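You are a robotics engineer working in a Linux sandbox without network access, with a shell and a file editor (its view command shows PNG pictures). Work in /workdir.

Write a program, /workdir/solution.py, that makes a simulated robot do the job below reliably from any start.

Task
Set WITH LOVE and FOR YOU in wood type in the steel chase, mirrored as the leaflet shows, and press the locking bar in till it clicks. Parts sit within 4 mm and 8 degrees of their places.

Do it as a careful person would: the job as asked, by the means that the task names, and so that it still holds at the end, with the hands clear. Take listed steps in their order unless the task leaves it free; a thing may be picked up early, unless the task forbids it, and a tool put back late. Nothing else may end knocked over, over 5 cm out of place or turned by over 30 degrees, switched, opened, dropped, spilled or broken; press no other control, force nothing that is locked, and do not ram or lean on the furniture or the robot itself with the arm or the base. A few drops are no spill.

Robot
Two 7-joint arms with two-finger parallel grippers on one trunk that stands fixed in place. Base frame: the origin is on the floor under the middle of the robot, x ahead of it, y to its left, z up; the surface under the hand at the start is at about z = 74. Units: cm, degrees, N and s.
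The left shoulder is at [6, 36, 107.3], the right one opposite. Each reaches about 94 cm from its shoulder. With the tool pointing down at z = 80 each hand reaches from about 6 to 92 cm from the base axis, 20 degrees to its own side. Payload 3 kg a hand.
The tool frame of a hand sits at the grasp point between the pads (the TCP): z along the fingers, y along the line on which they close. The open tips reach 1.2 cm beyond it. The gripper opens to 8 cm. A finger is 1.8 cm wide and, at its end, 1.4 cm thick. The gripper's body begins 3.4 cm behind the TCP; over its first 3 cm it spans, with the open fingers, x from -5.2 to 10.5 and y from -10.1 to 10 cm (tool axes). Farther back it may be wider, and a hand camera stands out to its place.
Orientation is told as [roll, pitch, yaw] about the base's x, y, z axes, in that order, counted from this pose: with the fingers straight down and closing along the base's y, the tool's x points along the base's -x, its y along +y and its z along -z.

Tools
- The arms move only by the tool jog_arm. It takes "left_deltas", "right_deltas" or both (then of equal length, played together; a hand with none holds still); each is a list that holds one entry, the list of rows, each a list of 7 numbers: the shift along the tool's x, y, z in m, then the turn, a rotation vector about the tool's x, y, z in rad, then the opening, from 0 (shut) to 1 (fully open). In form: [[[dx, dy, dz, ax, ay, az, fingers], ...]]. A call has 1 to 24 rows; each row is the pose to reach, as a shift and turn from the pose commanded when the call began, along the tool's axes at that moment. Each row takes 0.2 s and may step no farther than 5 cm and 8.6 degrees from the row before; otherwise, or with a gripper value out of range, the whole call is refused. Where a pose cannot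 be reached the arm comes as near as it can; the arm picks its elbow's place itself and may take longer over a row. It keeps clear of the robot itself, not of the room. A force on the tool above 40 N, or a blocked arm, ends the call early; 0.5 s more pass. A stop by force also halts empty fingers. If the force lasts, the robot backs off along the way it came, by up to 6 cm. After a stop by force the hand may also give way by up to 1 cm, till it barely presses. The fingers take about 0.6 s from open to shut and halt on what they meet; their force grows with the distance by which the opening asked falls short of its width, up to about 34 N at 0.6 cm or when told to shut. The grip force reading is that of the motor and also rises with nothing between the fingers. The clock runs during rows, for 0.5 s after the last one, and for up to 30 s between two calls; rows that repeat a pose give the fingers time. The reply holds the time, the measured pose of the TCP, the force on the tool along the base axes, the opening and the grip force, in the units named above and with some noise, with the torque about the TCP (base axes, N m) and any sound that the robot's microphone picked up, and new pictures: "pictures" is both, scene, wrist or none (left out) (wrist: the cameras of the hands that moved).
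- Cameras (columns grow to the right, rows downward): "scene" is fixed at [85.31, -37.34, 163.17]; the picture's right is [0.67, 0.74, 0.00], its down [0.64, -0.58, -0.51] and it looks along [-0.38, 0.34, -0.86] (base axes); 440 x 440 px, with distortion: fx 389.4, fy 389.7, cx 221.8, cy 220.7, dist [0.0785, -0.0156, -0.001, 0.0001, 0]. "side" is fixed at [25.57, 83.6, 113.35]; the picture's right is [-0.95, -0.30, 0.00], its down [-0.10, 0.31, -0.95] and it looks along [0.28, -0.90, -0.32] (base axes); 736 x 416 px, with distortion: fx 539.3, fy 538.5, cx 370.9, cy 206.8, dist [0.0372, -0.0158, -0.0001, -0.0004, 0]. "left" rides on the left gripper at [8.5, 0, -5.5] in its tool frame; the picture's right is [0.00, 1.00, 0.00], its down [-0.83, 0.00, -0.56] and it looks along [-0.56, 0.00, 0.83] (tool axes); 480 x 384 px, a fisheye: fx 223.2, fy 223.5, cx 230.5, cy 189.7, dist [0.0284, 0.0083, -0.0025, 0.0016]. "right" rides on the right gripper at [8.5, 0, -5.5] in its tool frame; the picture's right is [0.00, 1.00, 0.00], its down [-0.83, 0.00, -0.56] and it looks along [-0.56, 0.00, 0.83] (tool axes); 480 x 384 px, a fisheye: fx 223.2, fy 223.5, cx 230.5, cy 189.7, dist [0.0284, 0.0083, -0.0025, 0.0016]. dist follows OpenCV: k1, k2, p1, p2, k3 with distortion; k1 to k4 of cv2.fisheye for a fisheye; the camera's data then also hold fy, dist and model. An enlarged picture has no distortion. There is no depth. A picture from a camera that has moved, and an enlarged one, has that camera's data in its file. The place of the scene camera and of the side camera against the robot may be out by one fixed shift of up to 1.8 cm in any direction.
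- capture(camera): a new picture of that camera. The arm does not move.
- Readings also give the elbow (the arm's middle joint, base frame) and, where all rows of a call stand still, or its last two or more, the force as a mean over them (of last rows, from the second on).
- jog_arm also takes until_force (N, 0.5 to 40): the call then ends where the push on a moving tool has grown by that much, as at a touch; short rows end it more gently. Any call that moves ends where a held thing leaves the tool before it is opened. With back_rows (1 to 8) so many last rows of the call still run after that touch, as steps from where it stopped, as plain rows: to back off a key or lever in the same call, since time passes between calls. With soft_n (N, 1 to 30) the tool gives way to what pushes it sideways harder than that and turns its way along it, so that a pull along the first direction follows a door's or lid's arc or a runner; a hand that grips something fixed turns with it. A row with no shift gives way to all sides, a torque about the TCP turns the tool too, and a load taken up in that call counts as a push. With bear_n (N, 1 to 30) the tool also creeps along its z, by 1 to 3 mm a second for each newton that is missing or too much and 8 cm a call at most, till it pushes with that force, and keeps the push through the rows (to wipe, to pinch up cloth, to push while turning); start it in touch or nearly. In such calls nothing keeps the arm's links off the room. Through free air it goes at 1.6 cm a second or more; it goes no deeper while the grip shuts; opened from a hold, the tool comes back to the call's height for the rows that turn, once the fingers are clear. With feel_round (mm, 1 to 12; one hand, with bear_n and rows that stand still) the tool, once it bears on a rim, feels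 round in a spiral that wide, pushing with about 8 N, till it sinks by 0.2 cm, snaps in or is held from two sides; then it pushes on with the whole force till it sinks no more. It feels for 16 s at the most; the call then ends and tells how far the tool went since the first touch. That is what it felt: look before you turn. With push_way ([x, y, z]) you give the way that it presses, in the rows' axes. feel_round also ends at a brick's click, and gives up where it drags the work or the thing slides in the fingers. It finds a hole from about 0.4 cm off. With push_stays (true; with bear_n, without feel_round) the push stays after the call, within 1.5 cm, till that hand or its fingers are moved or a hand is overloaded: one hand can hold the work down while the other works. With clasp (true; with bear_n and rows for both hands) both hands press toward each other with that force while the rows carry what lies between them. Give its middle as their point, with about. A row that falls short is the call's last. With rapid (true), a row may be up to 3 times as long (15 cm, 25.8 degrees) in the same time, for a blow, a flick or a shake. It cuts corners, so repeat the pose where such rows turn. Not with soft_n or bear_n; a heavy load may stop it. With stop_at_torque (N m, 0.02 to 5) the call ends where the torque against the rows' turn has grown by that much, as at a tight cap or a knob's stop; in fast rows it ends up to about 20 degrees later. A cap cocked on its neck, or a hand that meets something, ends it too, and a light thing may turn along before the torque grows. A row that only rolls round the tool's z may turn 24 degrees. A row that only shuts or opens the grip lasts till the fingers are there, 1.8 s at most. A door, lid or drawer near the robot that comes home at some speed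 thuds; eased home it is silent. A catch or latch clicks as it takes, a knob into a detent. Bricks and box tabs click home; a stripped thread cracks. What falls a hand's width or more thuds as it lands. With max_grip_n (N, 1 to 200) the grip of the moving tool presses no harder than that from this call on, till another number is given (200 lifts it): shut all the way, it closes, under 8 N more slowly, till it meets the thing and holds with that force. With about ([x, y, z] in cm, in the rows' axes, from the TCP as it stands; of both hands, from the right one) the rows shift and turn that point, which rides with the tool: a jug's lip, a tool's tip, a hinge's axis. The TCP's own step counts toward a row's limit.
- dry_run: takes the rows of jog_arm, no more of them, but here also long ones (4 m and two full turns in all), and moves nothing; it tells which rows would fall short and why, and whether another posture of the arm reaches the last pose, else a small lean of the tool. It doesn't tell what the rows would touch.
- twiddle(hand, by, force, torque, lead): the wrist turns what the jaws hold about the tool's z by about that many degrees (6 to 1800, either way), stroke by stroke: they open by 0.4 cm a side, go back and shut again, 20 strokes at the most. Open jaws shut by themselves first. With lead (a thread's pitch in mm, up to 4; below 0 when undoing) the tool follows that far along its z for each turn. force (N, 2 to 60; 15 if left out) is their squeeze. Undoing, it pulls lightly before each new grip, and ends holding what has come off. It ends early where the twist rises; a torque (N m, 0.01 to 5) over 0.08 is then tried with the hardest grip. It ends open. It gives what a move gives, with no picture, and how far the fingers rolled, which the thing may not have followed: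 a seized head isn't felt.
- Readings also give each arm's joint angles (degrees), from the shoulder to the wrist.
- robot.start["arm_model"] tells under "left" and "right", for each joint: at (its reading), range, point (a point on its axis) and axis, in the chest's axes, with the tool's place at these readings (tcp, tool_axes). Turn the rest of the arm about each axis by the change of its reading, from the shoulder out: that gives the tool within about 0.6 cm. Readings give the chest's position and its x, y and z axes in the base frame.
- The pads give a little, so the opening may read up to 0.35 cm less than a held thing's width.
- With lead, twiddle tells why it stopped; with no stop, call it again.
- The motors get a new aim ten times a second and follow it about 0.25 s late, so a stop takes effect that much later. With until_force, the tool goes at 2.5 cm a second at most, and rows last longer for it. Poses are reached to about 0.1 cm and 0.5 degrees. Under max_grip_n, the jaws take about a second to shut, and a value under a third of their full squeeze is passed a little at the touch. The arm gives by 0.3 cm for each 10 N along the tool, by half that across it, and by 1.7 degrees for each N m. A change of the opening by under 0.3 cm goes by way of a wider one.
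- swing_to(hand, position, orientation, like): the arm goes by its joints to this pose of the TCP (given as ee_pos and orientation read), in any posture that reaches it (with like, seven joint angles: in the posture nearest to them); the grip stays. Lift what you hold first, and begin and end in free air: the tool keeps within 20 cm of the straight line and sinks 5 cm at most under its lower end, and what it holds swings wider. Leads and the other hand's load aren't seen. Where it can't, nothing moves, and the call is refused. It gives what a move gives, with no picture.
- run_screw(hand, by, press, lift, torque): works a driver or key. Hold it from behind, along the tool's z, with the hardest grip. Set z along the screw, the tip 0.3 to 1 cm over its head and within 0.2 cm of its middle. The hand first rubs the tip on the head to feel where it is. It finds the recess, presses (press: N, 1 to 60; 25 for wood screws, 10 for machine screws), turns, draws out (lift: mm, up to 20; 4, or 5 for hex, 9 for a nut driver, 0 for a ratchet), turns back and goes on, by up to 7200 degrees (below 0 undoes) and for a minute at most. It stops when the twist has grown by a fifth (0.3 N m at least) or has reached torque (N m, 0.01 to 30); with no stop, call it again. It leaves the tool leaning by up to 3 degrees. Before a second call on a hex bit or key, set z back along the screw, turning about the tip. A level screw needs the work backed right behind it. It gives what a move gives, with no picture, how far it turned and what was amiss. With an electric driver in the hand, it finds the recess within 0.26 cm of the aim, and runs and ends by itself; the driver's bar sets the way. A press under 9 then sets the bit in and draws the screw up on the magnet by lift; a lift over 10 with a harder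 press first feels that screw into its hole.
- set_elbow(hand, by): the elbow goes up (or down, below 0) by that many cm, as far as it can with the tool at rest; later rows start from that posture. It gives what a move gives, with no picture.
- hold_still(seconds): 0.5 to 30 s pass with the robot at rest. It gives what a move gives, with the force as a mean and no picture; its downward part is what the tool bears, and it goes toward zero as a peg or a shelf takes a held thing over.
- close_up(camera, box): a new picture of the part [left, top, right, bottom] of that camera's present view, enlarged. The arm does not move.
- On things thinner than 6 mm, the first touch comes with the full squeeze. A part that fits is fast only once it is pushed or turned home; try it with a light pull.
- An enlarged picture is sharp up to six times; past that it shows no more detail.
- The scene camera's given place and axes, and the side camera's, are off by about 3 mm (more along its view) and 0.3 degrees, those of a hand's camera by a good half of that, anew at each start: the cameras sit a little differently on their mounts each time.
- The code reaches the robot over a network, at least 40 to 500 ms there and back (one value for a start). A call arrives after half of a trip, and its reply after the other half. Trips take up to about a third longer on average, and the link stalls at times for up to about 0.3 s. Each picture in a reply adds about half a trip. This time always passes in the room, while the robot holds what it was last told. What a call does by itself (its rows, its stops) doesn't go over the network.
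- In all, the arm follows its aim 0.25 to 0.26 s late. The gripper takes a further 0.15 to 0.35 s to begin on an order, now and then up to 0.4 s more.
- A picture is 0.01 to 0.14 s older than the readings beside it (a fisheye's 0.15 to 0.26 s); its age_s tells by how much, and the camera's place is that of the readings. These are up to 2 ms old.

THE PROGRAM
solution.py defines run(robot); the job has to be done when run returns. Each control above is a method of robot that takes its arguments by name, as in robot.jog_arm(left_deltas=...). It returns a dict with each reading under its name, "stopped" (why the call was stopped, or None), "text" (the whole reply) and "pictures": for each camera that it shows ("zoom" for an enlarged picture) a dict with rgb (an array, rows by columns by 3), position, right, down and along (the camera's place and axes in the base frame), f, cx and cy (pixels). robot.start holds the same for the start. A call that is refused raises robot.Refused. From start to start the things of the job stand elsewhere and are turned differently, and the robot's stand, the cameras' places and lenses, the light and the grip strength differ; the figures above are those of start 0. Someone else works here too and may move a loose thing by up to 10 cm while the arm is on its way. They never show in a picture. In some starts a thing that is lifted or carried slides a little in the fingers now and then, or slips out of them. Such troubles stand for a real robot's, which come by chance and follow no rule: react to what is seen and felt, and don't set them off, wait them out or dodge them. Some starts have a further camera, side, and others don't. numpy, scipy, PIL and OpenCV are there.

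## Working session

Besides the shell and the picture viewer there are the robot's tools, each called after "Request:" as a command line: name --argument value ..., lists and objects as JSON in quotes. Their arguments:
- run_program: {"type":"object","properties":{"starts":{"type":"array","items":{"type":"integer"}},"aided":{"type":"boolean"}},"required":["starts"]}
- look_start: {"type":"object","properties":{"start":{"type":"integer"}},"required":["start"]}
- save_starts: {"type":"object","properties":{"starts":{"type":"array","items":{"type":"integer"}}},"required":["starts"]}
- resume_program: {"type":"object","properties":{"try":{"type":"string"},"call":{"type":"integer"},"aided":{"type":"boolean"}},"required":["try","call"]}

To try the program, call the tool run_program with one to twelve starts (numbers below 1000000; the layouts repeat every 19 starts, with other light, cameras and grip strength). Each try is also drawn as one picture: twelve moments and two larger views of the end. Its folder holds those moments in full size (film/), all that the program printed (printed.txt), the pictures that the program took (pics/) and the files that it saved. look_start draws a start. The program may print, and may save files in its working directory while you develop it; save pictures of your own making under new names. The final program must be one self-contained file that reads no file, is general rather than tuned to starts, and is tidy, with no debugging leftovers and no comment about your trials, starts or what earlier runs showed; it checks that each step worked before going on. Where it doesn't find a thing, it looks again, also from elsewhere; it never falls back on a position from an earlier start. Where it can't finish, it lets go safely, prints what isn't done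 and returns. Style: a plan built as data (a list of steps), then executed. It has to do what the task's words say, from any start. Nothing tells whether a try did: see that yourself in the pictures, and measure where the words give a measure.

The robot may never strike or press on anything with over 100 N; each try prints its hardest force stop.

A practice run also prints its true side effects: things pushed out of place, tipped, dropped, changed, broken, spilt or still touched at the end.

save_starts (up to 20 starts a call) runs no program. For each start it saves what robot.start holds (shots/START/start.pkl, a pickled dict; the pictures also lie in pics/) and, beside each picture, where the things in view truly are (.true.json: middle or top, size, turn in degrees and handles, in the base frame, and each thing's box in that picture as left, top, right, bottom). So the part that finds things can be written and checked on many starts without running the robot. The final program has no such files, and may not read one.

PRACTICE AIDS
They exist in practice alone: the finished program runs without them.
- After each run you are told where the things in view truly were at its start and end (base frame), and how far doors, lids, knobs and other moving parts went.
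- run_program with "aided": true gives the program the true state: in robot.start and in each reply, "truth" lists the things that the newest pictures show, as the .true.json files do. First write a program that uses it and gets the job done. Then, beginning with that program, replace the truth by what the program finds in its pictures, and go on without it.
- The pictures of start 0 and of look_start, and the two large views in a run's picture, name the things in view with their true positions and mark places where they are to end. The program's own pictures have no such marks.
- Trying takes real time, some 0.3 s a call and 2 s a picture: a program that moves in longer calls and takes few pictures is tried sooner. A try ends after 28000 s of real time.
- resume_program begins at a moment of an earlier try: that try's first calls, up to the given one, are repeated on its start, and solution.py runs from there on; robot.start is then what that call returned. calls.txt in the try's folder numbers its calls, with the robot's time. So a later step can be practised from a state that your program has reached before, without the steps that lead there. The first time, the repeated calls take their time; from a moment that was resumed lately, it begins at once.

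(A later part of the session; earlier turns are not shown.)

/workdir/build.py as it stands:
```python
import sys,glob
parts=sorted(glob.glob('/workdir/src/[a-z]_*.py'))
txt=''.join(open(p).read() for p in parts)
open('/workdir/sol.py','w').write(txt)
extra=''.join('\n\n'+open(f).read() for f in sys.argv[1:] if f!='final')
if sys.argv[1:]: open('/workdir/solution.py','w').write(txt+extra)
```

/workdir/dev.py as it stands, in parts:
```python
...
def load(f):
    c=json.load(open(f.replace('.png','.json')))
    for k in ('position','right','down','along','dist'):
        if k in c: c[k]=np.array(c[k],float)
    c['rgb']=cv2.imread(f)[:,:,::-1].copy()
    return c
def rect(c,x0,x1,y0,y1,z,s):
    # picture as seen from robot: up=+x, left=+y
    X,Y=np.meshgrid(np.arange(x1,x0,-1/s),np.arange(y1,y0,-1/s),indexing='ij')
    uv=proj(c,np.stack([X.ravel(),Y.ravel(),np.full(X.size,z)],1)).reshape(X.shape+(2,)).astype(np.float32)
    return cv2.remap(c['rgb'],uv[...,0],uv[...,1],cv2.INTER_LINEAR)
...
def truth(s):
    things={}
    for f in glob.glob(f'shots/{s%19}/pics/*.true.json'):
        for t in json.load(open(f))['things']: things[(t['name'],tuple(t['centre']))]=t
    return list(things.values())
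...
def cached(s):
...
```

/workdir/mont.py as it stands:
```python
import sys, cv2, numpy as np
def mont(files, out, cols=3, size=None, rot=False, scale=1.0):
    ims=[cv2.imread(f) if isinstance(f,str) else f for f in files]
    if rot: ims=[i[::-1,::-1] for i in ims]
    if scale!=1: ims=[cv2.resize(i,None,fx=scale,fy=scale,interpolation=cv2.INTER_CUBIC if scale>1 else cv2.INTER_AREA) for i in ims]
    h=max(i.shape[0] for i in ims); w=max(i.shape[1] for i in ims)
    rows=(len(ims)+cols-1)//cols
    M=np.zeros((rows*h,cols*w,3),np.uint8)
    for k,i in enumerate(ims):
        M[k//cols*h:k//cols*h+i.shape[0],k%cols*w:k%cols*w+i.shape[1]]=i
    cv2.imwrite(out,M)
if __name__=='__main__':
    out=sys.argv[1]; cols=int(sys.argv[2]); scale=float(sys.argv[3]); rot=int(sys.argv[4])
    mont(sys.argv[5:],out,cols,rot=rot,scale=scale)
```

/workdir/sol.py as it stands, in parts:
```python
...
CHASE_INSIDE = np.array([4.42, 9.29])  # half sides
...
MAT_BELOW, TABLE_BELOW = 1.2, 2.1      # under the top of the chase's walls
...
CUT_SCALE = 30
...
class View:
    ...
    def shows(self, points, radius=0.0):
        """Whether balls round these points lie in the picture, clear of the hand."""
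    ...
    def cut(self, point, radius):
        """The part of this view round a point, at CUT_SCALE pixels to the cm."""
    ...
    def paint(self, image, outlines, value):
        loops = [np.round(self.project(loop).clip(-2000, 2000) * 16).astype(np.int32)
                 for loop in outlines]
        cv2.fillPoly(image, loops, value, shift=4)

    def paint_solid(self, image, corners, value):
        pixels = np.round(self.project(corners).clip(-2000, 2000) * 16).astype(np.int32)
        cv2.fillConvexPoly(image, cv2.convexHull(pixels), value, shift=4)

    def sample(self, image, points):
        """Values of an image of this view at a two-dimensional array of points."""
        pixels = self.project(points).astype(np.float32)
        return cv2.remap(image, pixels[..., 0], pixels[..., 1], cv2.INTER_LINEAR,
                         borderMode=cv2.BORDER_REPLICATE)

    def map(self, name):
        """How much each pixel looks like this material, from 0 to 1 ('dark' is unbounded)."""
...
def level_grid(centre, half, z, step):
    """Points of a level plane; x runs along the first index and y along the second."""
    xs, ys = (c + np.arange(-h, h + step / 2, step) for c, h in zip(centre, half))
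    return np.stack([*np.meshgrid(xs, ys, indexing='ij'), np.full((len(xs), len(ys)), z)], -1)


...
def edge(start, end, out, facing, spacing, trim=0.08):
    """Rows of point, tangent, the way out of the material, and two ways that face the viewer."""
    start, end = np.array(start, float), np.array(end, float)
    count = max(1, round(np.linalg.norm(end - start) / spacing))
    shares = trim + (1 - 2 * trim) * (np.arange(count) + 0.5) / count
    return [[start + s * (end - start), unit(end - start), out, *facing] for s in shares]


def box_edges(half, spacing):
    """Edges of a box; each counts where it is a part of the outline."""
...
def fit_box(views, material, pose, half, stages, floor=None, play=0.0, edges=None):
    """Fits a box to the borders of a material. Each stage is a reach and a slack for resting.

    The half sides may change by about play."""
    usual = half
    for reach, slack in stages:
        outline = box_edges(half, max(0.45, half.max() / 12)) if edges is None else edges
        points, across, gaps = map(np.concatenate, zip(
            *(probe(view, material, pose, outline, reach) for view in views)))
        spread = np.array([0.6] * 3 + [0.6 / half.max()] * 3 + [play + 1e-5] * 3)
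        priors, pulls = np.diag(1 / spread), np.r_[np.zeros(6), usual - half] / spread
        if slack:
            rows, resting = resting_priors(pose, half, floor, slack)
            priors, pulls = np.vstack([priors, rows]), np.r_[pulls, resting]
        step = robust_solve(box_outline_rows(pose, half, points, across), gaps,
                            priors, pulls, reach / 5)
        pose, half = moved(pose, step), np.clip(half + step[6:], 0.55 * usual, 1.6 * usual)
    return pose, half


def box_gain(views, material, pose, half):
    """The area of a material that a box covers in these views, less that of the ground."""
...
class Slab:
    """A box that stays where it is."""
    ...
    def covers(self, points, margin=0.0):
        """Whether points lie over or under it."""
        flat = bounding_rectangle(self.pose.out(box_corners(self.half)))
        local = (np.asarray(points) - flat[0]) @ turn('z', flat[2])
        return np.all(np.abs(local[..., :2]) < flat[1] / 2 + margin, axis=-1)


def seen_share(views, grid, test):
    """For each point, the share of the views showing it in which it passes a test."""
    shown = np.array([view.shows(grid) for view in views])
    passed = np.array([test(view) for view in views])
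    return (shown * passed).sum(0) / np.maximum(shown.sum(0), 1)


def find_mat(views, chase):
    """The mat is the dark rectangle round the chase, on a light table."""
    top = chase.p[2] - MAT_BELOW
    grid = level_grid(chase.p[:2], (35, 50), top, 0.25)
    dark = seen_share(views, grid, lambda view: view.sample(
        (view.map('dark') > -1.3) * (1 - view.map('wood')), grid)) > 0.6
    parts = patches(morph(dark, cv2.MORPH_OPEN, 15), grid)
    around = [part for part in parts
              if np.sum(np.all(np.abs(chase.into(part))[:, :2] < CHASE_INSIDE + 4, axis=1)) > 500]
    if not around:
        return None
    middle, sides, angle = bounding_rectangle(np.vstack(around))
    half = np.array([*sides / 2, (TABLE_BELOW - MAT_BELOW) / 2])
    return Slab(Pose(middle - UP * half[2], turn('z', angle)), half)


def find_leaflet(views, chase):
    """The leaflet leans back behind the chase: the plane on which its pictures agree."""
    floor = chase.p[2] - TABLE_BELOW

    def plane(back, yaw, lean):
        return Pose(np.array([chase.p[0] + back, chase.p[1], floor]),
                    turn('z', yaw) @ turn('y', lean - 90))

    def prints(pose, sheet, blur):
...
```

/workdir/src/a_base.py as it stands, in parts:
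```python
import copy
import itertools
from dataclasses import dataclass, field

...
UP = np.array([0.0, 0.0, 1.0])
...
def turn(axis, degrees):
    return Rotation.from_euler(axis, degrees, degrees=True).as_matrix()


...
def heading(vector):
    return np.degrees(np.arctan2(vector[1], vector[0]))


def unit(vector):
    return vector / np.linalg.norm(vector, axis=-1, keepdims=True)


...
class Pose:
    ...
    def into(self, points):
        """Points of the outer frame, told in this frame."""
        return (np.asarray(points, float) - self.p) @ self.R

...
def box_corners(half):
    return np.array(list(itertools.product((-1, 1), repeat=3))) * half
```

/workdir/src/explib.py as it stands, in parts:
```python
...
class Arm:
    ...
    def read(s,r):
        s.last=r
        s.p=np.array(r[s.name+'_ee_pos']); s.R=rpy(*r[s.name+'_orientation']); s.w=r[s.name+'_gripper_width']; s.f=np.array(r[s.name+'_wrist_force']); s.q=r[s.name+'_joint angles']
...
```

View /workdir/w/m.png

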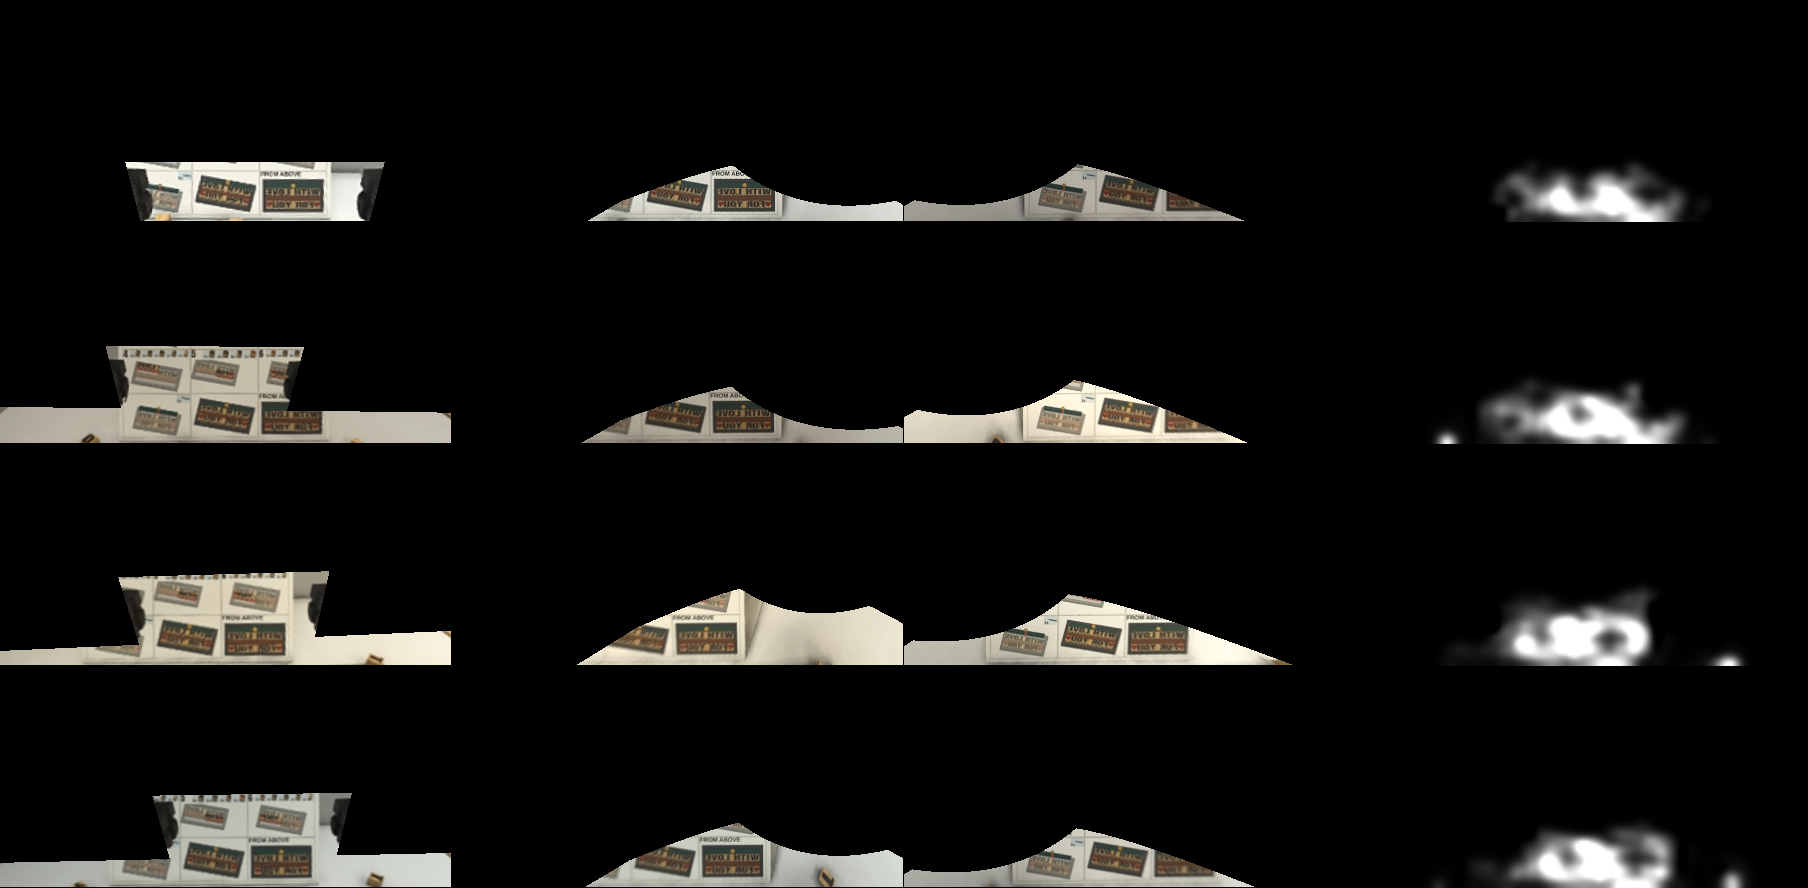

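```bash
cd /workdir; python3 -c "
from dev import *
ims=[]
for s in range(19):
    f=glob.glob(f'shots/{s}/pics/*scene.png')[0]; c=load(f)
    im=rect(c,22,98,-56,56,74.5,3.6)[:,:,::-1].copy(); cv2.putText(im,str(s),(5,20),0,.7,(0,0,255),2); ims.append(im)
mont(ims,'w/m.png',5)"
```

```text
(no output)
```

View /workdir/w/m.png

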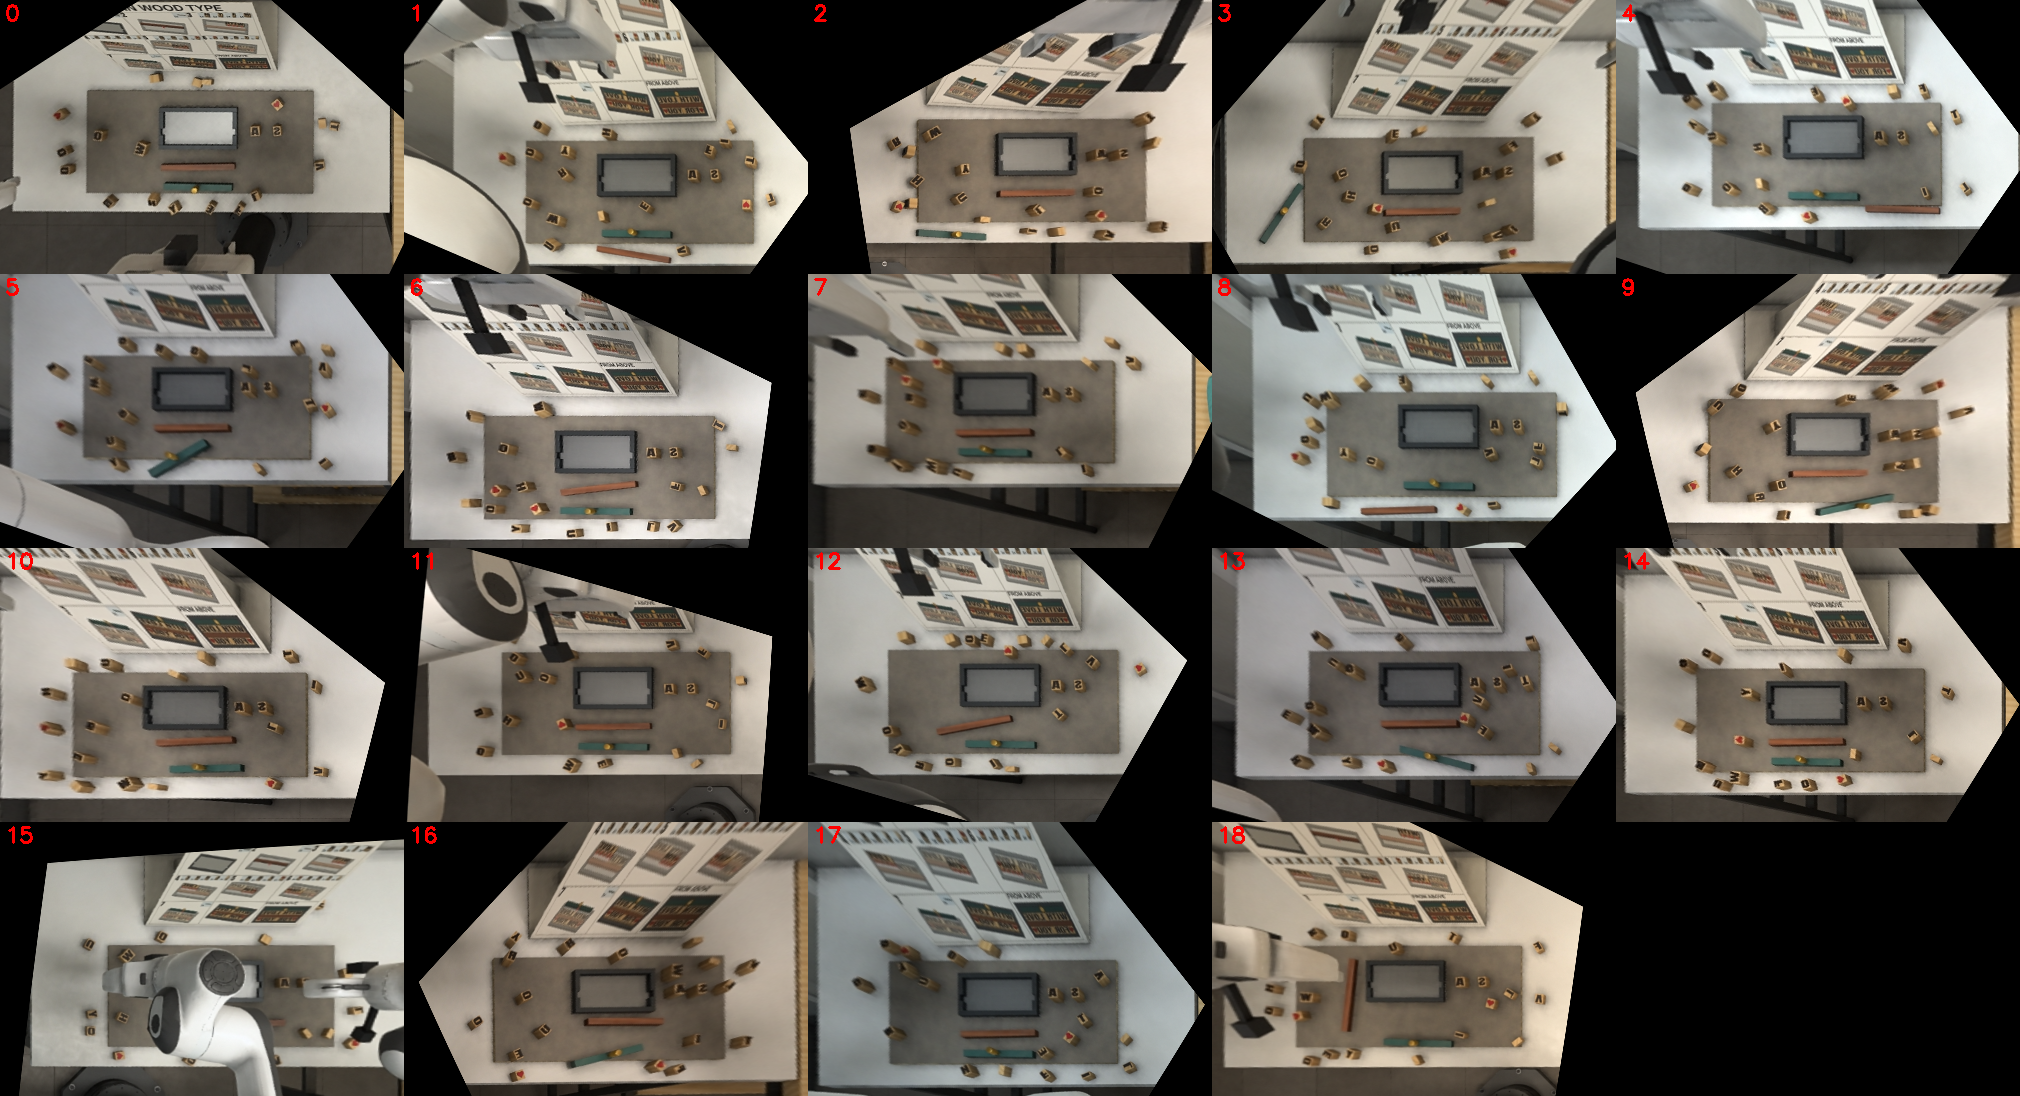

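```bash
cd /workdir; python3 - <<'E'
s=open('src/f_bench.py').read()
a=s.index("def find_mat"); b=s.index("def find_leaflet")
s=s[:a]+'''def find_mat(views, chase):
    """The mat is the dark rectangle round the chase, on a light table."""
    local = level_grid((0, 0), (35, 50), -MAT_BELOW, 0.25)
    grid = chase.out(local)
    dark = seen_share(views, grid, lambda view: view.sample(view.map('dark'), grid) > -1.3)
    bounds = []
    for k in (0, 1):
        band = np.abs(local[..., 1 - k]) < CHASE_INSIDE[1 - k] + 5
        light = (dark * band).sum(1 - k) / band.sum(1 - k) < 0.5
        places = local[..., k].mean(1 - k)[light]
        bounds.append([places[places < -CHASE_INSIDE[k] - 2].max(initial=-50),
                       places[places > CHASE_INSIDE[k] + 2].min(initial=50)])
    low, high = np.array([*bounds, [-TABLE_BELOW, -MAT_BELOW]]).T
    pose, half = fit_box(views, 'dark', chase @ Pose((low + high) / 2), (high - low) / 2,
                         [(1.0, 1e-3), (0.5, 1e-3)], chase.p[2] - TABLE_BELOW, np.array([1, 1, 0]))
    return Slab(pose, half)


'''+s[b:]
open('src/f_bench.py','w').write(s)
s=open('src/e_box.py').read()
s=s.replace("spread = np.array([0.6] * 3 + [0.6 / half.max()] * 3 + [play + 1e-5] * 3)","spread = np.r_[[0.6] * 3, [0.6 / half.max()] * 3, play + np.full(3, 1e-5)]")
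open('src/e_box.py','w').write(s)
E
cat > src/g_type.py <<'E'


# ---------------------------------------------------------------- the wood type

# A block's frame: origin in the middle of its body, y toward the letter's top, z out of its face.
BLOCK_DEPTH, BODY_HEIGHT, SPACE_HEIGHT, RELIEF = 2.5, 2.1, 2.0, 0.22
SPACE, HEART = 'space', 'heart'


def both_sides(*right_half):
    return [*right_half, *((-x, y) for x, y in reversed(right_half) if x)]


# Each sort's width and the outlines of its face as it prints, in tenths of a mm.
SORTS = {
    SPACE: (140, []),
    HEART: (210, [both_sides((0, 57), (12, 76), (40, 86), (68, 77), (86, 52), (86, 22), (68, -10),
                             (30, -47), (0, -85))]),
    'A': (240, [both_sides((52, 103), (103, -103), (30, -103), (20, -58)),
                both_sides((0, 50), (14, -20))]),
    'E': (190, [[(-76, 103), (76, 103), (76, 66), (-2, 66), (-2, 22), (69, 22), (69, -16), (-2, -16),
                 (-2, -66), (76, -66), (76, -103), (-76, -103)]]),
    'F': (190, [[(-74, 103), (74, 103), (74, 66), (2, 66), (2, 28), (70, 28), (70, -9), (2, -9),
                 (2, -103), (-74, -103)]]),
    'H': (220, [both_sides((19, 28), (19, 103), (91, 103), (91, -103), (19, -103), (19, -9))]),
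    'I': (130, [both_sides((36, 103), (36, -103))]),
    'L': (190, [[(-77, 103), (-6, 103), (-6, -67), (77, -67), (77, -103), (-77, -103)]]),
    'O': (220, [both_sides((30, 103), (72, 88), (92, 48), (92, -48), (72, -88), (30, -103)),
                both_sides((0, 70), (20, 52), (20, -52), (0, -70))]),
    'R': (210, [[(-87, 103), (50, 103), (85, 75), (85, 30), (61, 7), (85, -20), (85, -103),
                 (13, -103), (13, -9), (-15, -9), (-15, -103), (-87, -103)],
                [(-15, 68), (21, 60), (21, 32), (-15, 24)]]),
    'S': (200, [[(-45, 103), (45, 103), (80, 70), (80, 40), (15, 40), (0, 68), (-12, 50), (70, -5),
                 (82, -60), (45, -103), (-45, -103), (-80, -70), (-80, -35), (-15, -35), (0, -68),
                 (12, -50), (-70, 10), (-80, 65)]]),
    'T': (200, [both_sides((82, 103), (82, 66), (35, 66), (35, -103))]),
    'U': (220, [both_sides((0, -70), (19, -52), (19, 103), (91, 103), (91, -48), (72, -88),
                           (30, -103))]),
    'V': (220, [both_sides((0, -30), (24, 103), (93, 103), (50, -103))]),
    'W': (320, [both_sides((34, 103), (53, -15), (70, 103), (143, 103), (100, -103), (15, -103),
                           (0, -10))]),
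    'Y': (210, [both_sides((0, 38), (18, 103), (87, 103), (33, -25), (33, -103))]),
}
QUARTER_TURNS = Rotation.create_group('O').as_matrix().round()


@functools.cache
def body_half(sort):
    return np.array([SORTS[sort][0] / 100, BLOCK_DEPTH,
                     SPACE_HEIGHT if sort == SPACE else BODY_HEIGHT]) / 2


@functools.cache
def face_outlines(sort):
    """The mirrored outlines at the foot of the relief, each with the wood to its right."""
    loops = []
    for k, outline in enumerate(SORTS[sort][1]):
        loop = np.array([(-x / 100, y / 100, body_half(sort)[2]) for x, y in outline])
        anticlockwise = np.cross(loop, np.roll(loop, -1, axis=0))[:, 2].sum() > 0
        loops.append(loop if anticlockwise == (k == 0) else loop[::-1])
    return loops


@functools.cache
def block_edges(sort):
    """Where the wood ends: at the body's outline and against the relief."""
    rows = list(box_edges(body_half(sort), 0.35))
    for loop in face_outlines(sort):
        for start, end in zip(loop, np.roll(loop, -1, axis=0)):
            inward = np.cross(UP, unit(end - start))
            rows += edge(start, end, inward, (UP, -inward), 0.35, 0.15)
            rows += edge(start + UP * RELIEF, end + UP * RELIEF, inward, (UP, inward), 0.35, 0.15)
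    return np.array(rows, float)


@dataclass(eq=False)
class Block:
    sort: str
    pose: Pose
    rivals: frozenset = frozenset()  # other sorts that it may be, while its face is unseen
    clear_way_up: bool = True        # whether it is certain where its face is and how it is turned
    is_set: bool = False

    @property
    def half(self):
        return body_half(self.sort)

    def corners(self):
        """Those of the whole block, with its relief."""
        relief = UP * RELIEF / 2 * (self.sort != SPACE)
        return self.pose.out(box_corners(self.half + relief) + relief)

    def labels(self, view):
        """A picture of it: 1 where wood shows, 2 where the relief does."""
        image = np.zeros(view.size[::-1], np.uint8)
        behind = self.pose.into(view.pose.p)[2] < self.half[2]
        if not behind:
            view.paint_solid(image, self.pose.out(box_corners(self.half)), 1)
        for rise in np.linspace(0, RELIEF, 4):
            view.paint(image, [self.pose.out(loop + UP * rise)
                               for loop in face_outlines(self.sort)], 2)
        if behind:
            view.paint_solid(image, self.pose.out(box_corners(self.half)), 1)
        return image

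    def gain(self, views):
        """The area, in square cm, in which these views bear it out, less that where they don't."""
        total = 0.0
        for view in views:
            labels = self.labels(view) * view.usable
            total += (2 * view.map('wood')[labels == 1] - 1).sum()
            total += 0.5 * (view.map('face')[labels == 2] - 0.7).sum()
        return total / CUT_SCALE ** 2

    def misfit(self, views):
        """The share of wrong pixels in it and in a band round it."""
        wrong = area = 0
        for view in views:
            labels = self.labels(view)
            near = cv2.dilate(labels, np.ones((9, 9))) > 0
            wrong += np.sum(((view.map('wood') > 0.5) != (labels == 1)) & near & view.usable)
            area += np.sum((labels > 0) & view.usable)
        return wrong / area if area > 2 * CUT_SCALE ** 2 else 1.0

    def fitted(self, views, stages, floor=None):
        pose, _ = fit_box(views, 'wood', self.pose, self.half, stages, floor,
                          edges=block_edges(self.sort))
        return replace(self, pose=pose)


def same_way_up(a, b):
    """Whether two guesses at one block come to the same, given the sort's symmetry."""
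    cosines = np.sum(a.pose.R * b.pose.R, axis=0)
    if a.sort == SPACE:
        cosines = np.abs(cosines)
    elif a.sort in 'HIO':
        cosines[:2] = np.abs(cosines[:2])
    return a.sort == b.sort and cosines.min() > 0.8


def cut_views(views, point, others):
    """The sharpest part round a point from each standpoint, with the other things masked."""
    best = {}
    for view in sorted(views, key=lambda view: view.focal[0]):
        if view.shows(point, 1.0):
            best[tuple(view.given.p.round())] = view
    parts = [view.cut(point, 3.3) for view in best.values()]
    if any(part.fisheye is None for part in parts):
        parts = [part for part in parts
                 if part.fisheye is None or np.linalg.norm(part.pose.p - point) < 32]
    for part in parts:
        taken = np.zeros(part.usable.shape, np.uint8)
        for other in others:
            if np.linalg.norm(other.pose.p - point) < 8 + other.half.max():
                part.paint_solid(taken, other.corners(), 1)
        part.usable &= cv2.dilate(taken, np.ones((3, 3))) == 0
    return parts


def guess_boxes(views, seed, floor, tilted):
    """Boxes of about a block's size that fit the wood round a seed, the best first."""
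    half, boxes = np.full(3, 1.1), []
    tilts = [(0, 0)] + [(22, way) for way in range(0, 360, 90)] * tilted
    for yaw, (tilt, way) in itertools.product((0, 30, 60), tilts):
        axes = turn('z', yaw + way) @ turn('x', tilt) @ turn('z', -way)
        pose = Pose(np.array([*seed[:2], floor + 1.1 + 0.3 * bool(tilt)]), axes)
        stages = [(0.9, 0), (0.7, 0)] if tilt else [(0.9, 0.05), (0.7, 0.1)]
        boxes.append(fit_box(views, 'wood', pose, half, stages + [(0.5, 0), (0.3, 0), (0.2, 0)],
                             floor, 0.3))
    return sorted(boxes, key=lambda box: -box_gain(views, 'wood', *box))


def read_box(views, pose, half):
    """Which sort a box is, and which way up: guesses, the best first, with their gains."""
    guesses = [Block(sort, Pose(pose.p, pose.R @ axes))
               for sort in SORTS for axes in QUARTER_TURNS
               if np.abs(np.abs(axes) @ body_half(sort) - half).max() < 0.25]
    best = []
    for guess in sorted(guesses, key=lambda guess: -guess.gain(views)):
        if len(best) < 8 and not any(same_way_up(guess, other) for other in best):
            best.append(guess)
    best = [guess.fitted(views, [(0.25, 0), (0.15, 0), (0.1, 0)]) for guess in best]
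    return sorted(((guess.gain(views), guess) for guess in best), key=lambda pair: -pair[0])


def identify(views, seed, floor):
    """The block that stands at a seed, or None."""
    ranked = []
    for tilted in (False, True):
        ranked += read_box(views, *guess_boxes(views, seed, floor, tilted)[0])
        ranked.sort(key=lambda pair: -pair[0])
        if ranked and ranked[0][1].misfit(views) < 0.1:
            break
    return ranked


def block_votes(views, grid, known):
    """How much each point of a grid looks like the inside of a block that isn't known yet."""
    solid, fresh, shown = [], [], []
    for view in views:
        taken = np.zeros(view.size[::-1], np.uint8)
        for thing in known:
            view.paint_solid(taken, thing.corners(), 1)
        taken, wood = cv2.dilate(taken, np.ones((3, 3))), view.map('wood')
        filled = cv2.morphologyEx(np.maximum(wood, taken), cv2.MORPH_CLOSE, np.ones((3, 3)))
        solid.append(view.sample(np.maximum(filled, view.map('face')), grid))
        fresh.append(view.sample(wood * (1 - taken), grid))
        key = ('shown', grid.shape, *grid[0, 0])
        if key not in view.maps:
            view.maps[key] = view.shows(grid) & (np.linalg.norm(grid - view.pose.p, axis=-1) < 48)
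        shown.append(view.maps[key])
    shown = np.array(shown)
    count = shown.sum(0)
    votes = np.where(shown, solid, 1).min(0) * (shown * fresh).sum(0) / np.maximum(count, 1)
    return cv2.GaussianBlur(votes * (count >= 2), (0, 0), 2)
E
sed -i 's/^import itertools/import functools\nimport itertools/; s/import dataclass, field/import dataclass, field, replace/' src/a_base.py; python3 build.py; python3 --version
cat > t11.py <<'E'
from dev import *
import sol,time,sys,pickle
np.set_printoptions(precision=2,suppress=True,linewidth=200)
def show(b,vs):
    out=[]
    for v in vs[:4]:
        im=v.rgb[:,:,::-1].copy(); im[~v.usable]//=2
        if b is not None:
            L=b.labels(v)
            for k,c in((1,(0,255,0)),):
                cs,_=cv2.findContours((L==k).astype(np.uint8),cv2.RETR_LIST,cv2.CHAIN_APPROX_NONE); cv2.drawContours(im,cs,-1,c,1)
        out.append(im[20:-20,20:-20])
    return np.hstack(out+[np.zeros_like(out[0])]*(4-len(out)))
for s in map(int,sys.argv[1:]):
    V,ch,E=cached(s); W=[v for v in V if v.fisheye is not None]; t=time.time()
    m=sol.find_mat(W,ch); print(s,m.pose.p-ch.p,m.half,round(sol.heading(m.pose.R[:,0]),1))
    grid=sol.level_grid(m.pose.p[:2]+[3,0],(26,48),ch.p[2]-2.1+0.6,0.25); floor=np.where(m.covers(grid),ch.p[2]-1.2,ch.p[2]-2.1); grid[...,2]=floor+0.6
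    ok=~((grid[...,0]>ch.p[0]+15.3)&(abs(grid[...,1]-ch.p[1])<23)); known=[]; ims=[]
    while True:
        votes=sol.block_votes(W,grid,known)*ok; i=np.unravel_index(votes.argmax(),votes.shape)
        if votes[i]<0.15: break
        seed=grid[i]; vs=sol.cut_views([v for v in V if v.tag[0]=='S'],seed+[0,0,.5],known)
        R=sol.identify(vs,seed,floor[i]) if vs else []
        ok&=np.linalg.norm(grid-seed,axis=-1)>0.8
        if not R: print('none',seed,round(votes[i],2),len(vs)); continue
        g,b=R[0]; mf=b.misfit(vs); riv=[(round(g-g2,2),b2.sort) for g2,b2 in R if not sol.same_way_up(b,b2)][:2]
        T=[u for u in truth(s) if np.linalg.norm(np.array(u['centre'])-b.pose.p)<1]
        print(f"{votes[i]:.2f} n{len(vs)} {b.sort:5} mf{mf:.2f}",b.pose.p,round(np.degrees(np.arccos(b.pose.R[2,2]))),round(sol.heading(b.pose.R[:,0])),*[f'{a}:{n}' for a,n in riv],'|',*[(u['name'].replace('letter ','')[:-6],u['tilt'],u['yaw']) for u in T])
        ims.append(show(b,vs))
        if mf<0.35: known.append(b)
    print(len(known),time.time()-t); mont(ims,f'w/b{s}.png',3)
E
python3 t11.py 0
```

```text
Python 3.13.15
0 [-3.98  0.02 -1.65] [14.05 30.94  0.45] -0.1
0.91 n3 Y     mf0.05 [76.73 12.24 75.06] 90 82 0.009999999776482582:heart 0.019999999552965164:T |
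0.91 n3 space mf0.08 [ 64.45 -32.83  74.69] 88 85 0.36000001430511475:I 1.0299999713897705:I | ('space', 90, -151.0)
0.90 n3 space mf0.27 [75.48  1.11 74.69] 88 -38 0.6499999761581421:I 0.6499999761581421:I | ('i', 90, 73.0)
0.57 n3 A     mf0.09 [ 62.84 -15.06  76.03] 1 -88 0.4099999964237213:V 0.9300000071525574:U |
0.56 n3 S     mf0.12 [ 62.89 -20.9   76.02] 0 -84 0.09000000357627869:S 0.09000000357627869:S |
0.54 n4 I     mf0.34 [75.72 -1.68 75.15] 1 176 3.430000066757202:space 3.7200000286102295:I | ('space', 0, 177.0)
0.54 n3 T     mf0.10 [ 63.81 -36.17  75.08] 0 169 2.5299999713897705:Y 2.549999952316284:Y | ('t', 0, 170.0)
0.53 n3 heart mf0.05 [ 69.83 -20.95  76.03] 0 -51 3.869999885559082:Y 4.460000038146973:F | ('heart', 0, -51.0)
0.51 n3 W     mf0.09 [57.98 15.43 75.94] 2 -17 2.7899999618530273:W 6.570000171661377:A | ('w', 0, -18.0)
0.48 n3 H     mf0.10 [43.97 12.48 75.42] 28 83 0.2800000011920929:R 0.3799999952316284:R | ('h', 27, 82.0)
0.48 n3 L     mf0.07 [ 45.59 -15.24  76.08] 1 113 2.690000057220459:E 2.819999933242798:F | ('l', 0, 113.0)
0.47 n3 Y     mf0.12 [41.61  7.09 75.04] 1 -64 0.15000000596046448:T 0.15000000596046448:T | ('y', 0, -62.0)
0.45 n3 V     mf0.12 [ 53.2  -32.18  75.11] 1 12 1.0:Y 1.0:Y | ('v', 0, 10.0)
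0.42 n3 O     mf0.12 [51.92 36.3  75.08] 0 180 1.2100000381469727:U 1.2100000381469727:U | ('o', 0, -180.0)
0.41 n4 F     mf0.12 [ 41.5  -10.51  75.14] 1 56 2.0199999809265137:E 2.0299999713897705:E | ('f', 0, 56.0)
0.40 n3 O     mf0.09 [61.51 26.72 75.97] 1 83 0.9300000071525574:U 0.9800000190734863:U | ('o', 0, 82.0)
0.36 n5 E     mf0.14 [41.74 -2.76 75.14] 1 -119 1.149999976158142:F 1.159999966621399:F | ('e', 0, -118.0)
0.36 n3 heart mf0.09 [66.86 38.14 75.1 ] 2 42 5.340000152587891:Y 6.480000019073486:S |
0.36 n3 O     mf0.11 [56.83 37.08 75.1 ] 1 -154 0.7200000286102295:U 0.75:U |
0.32 n4 I     mf0.32 [43.27 24.79 74.87] 14 153 0.15000000596046448:F 0.33000001311302185:F | ('r', 0, -40.0)
0.19 n1 R     mf0.43 [ 38.3  -34.93  75.43] 22 180 0.07000000029802322:R 0.10000000149011612:R |
20 21.338476419448853
```

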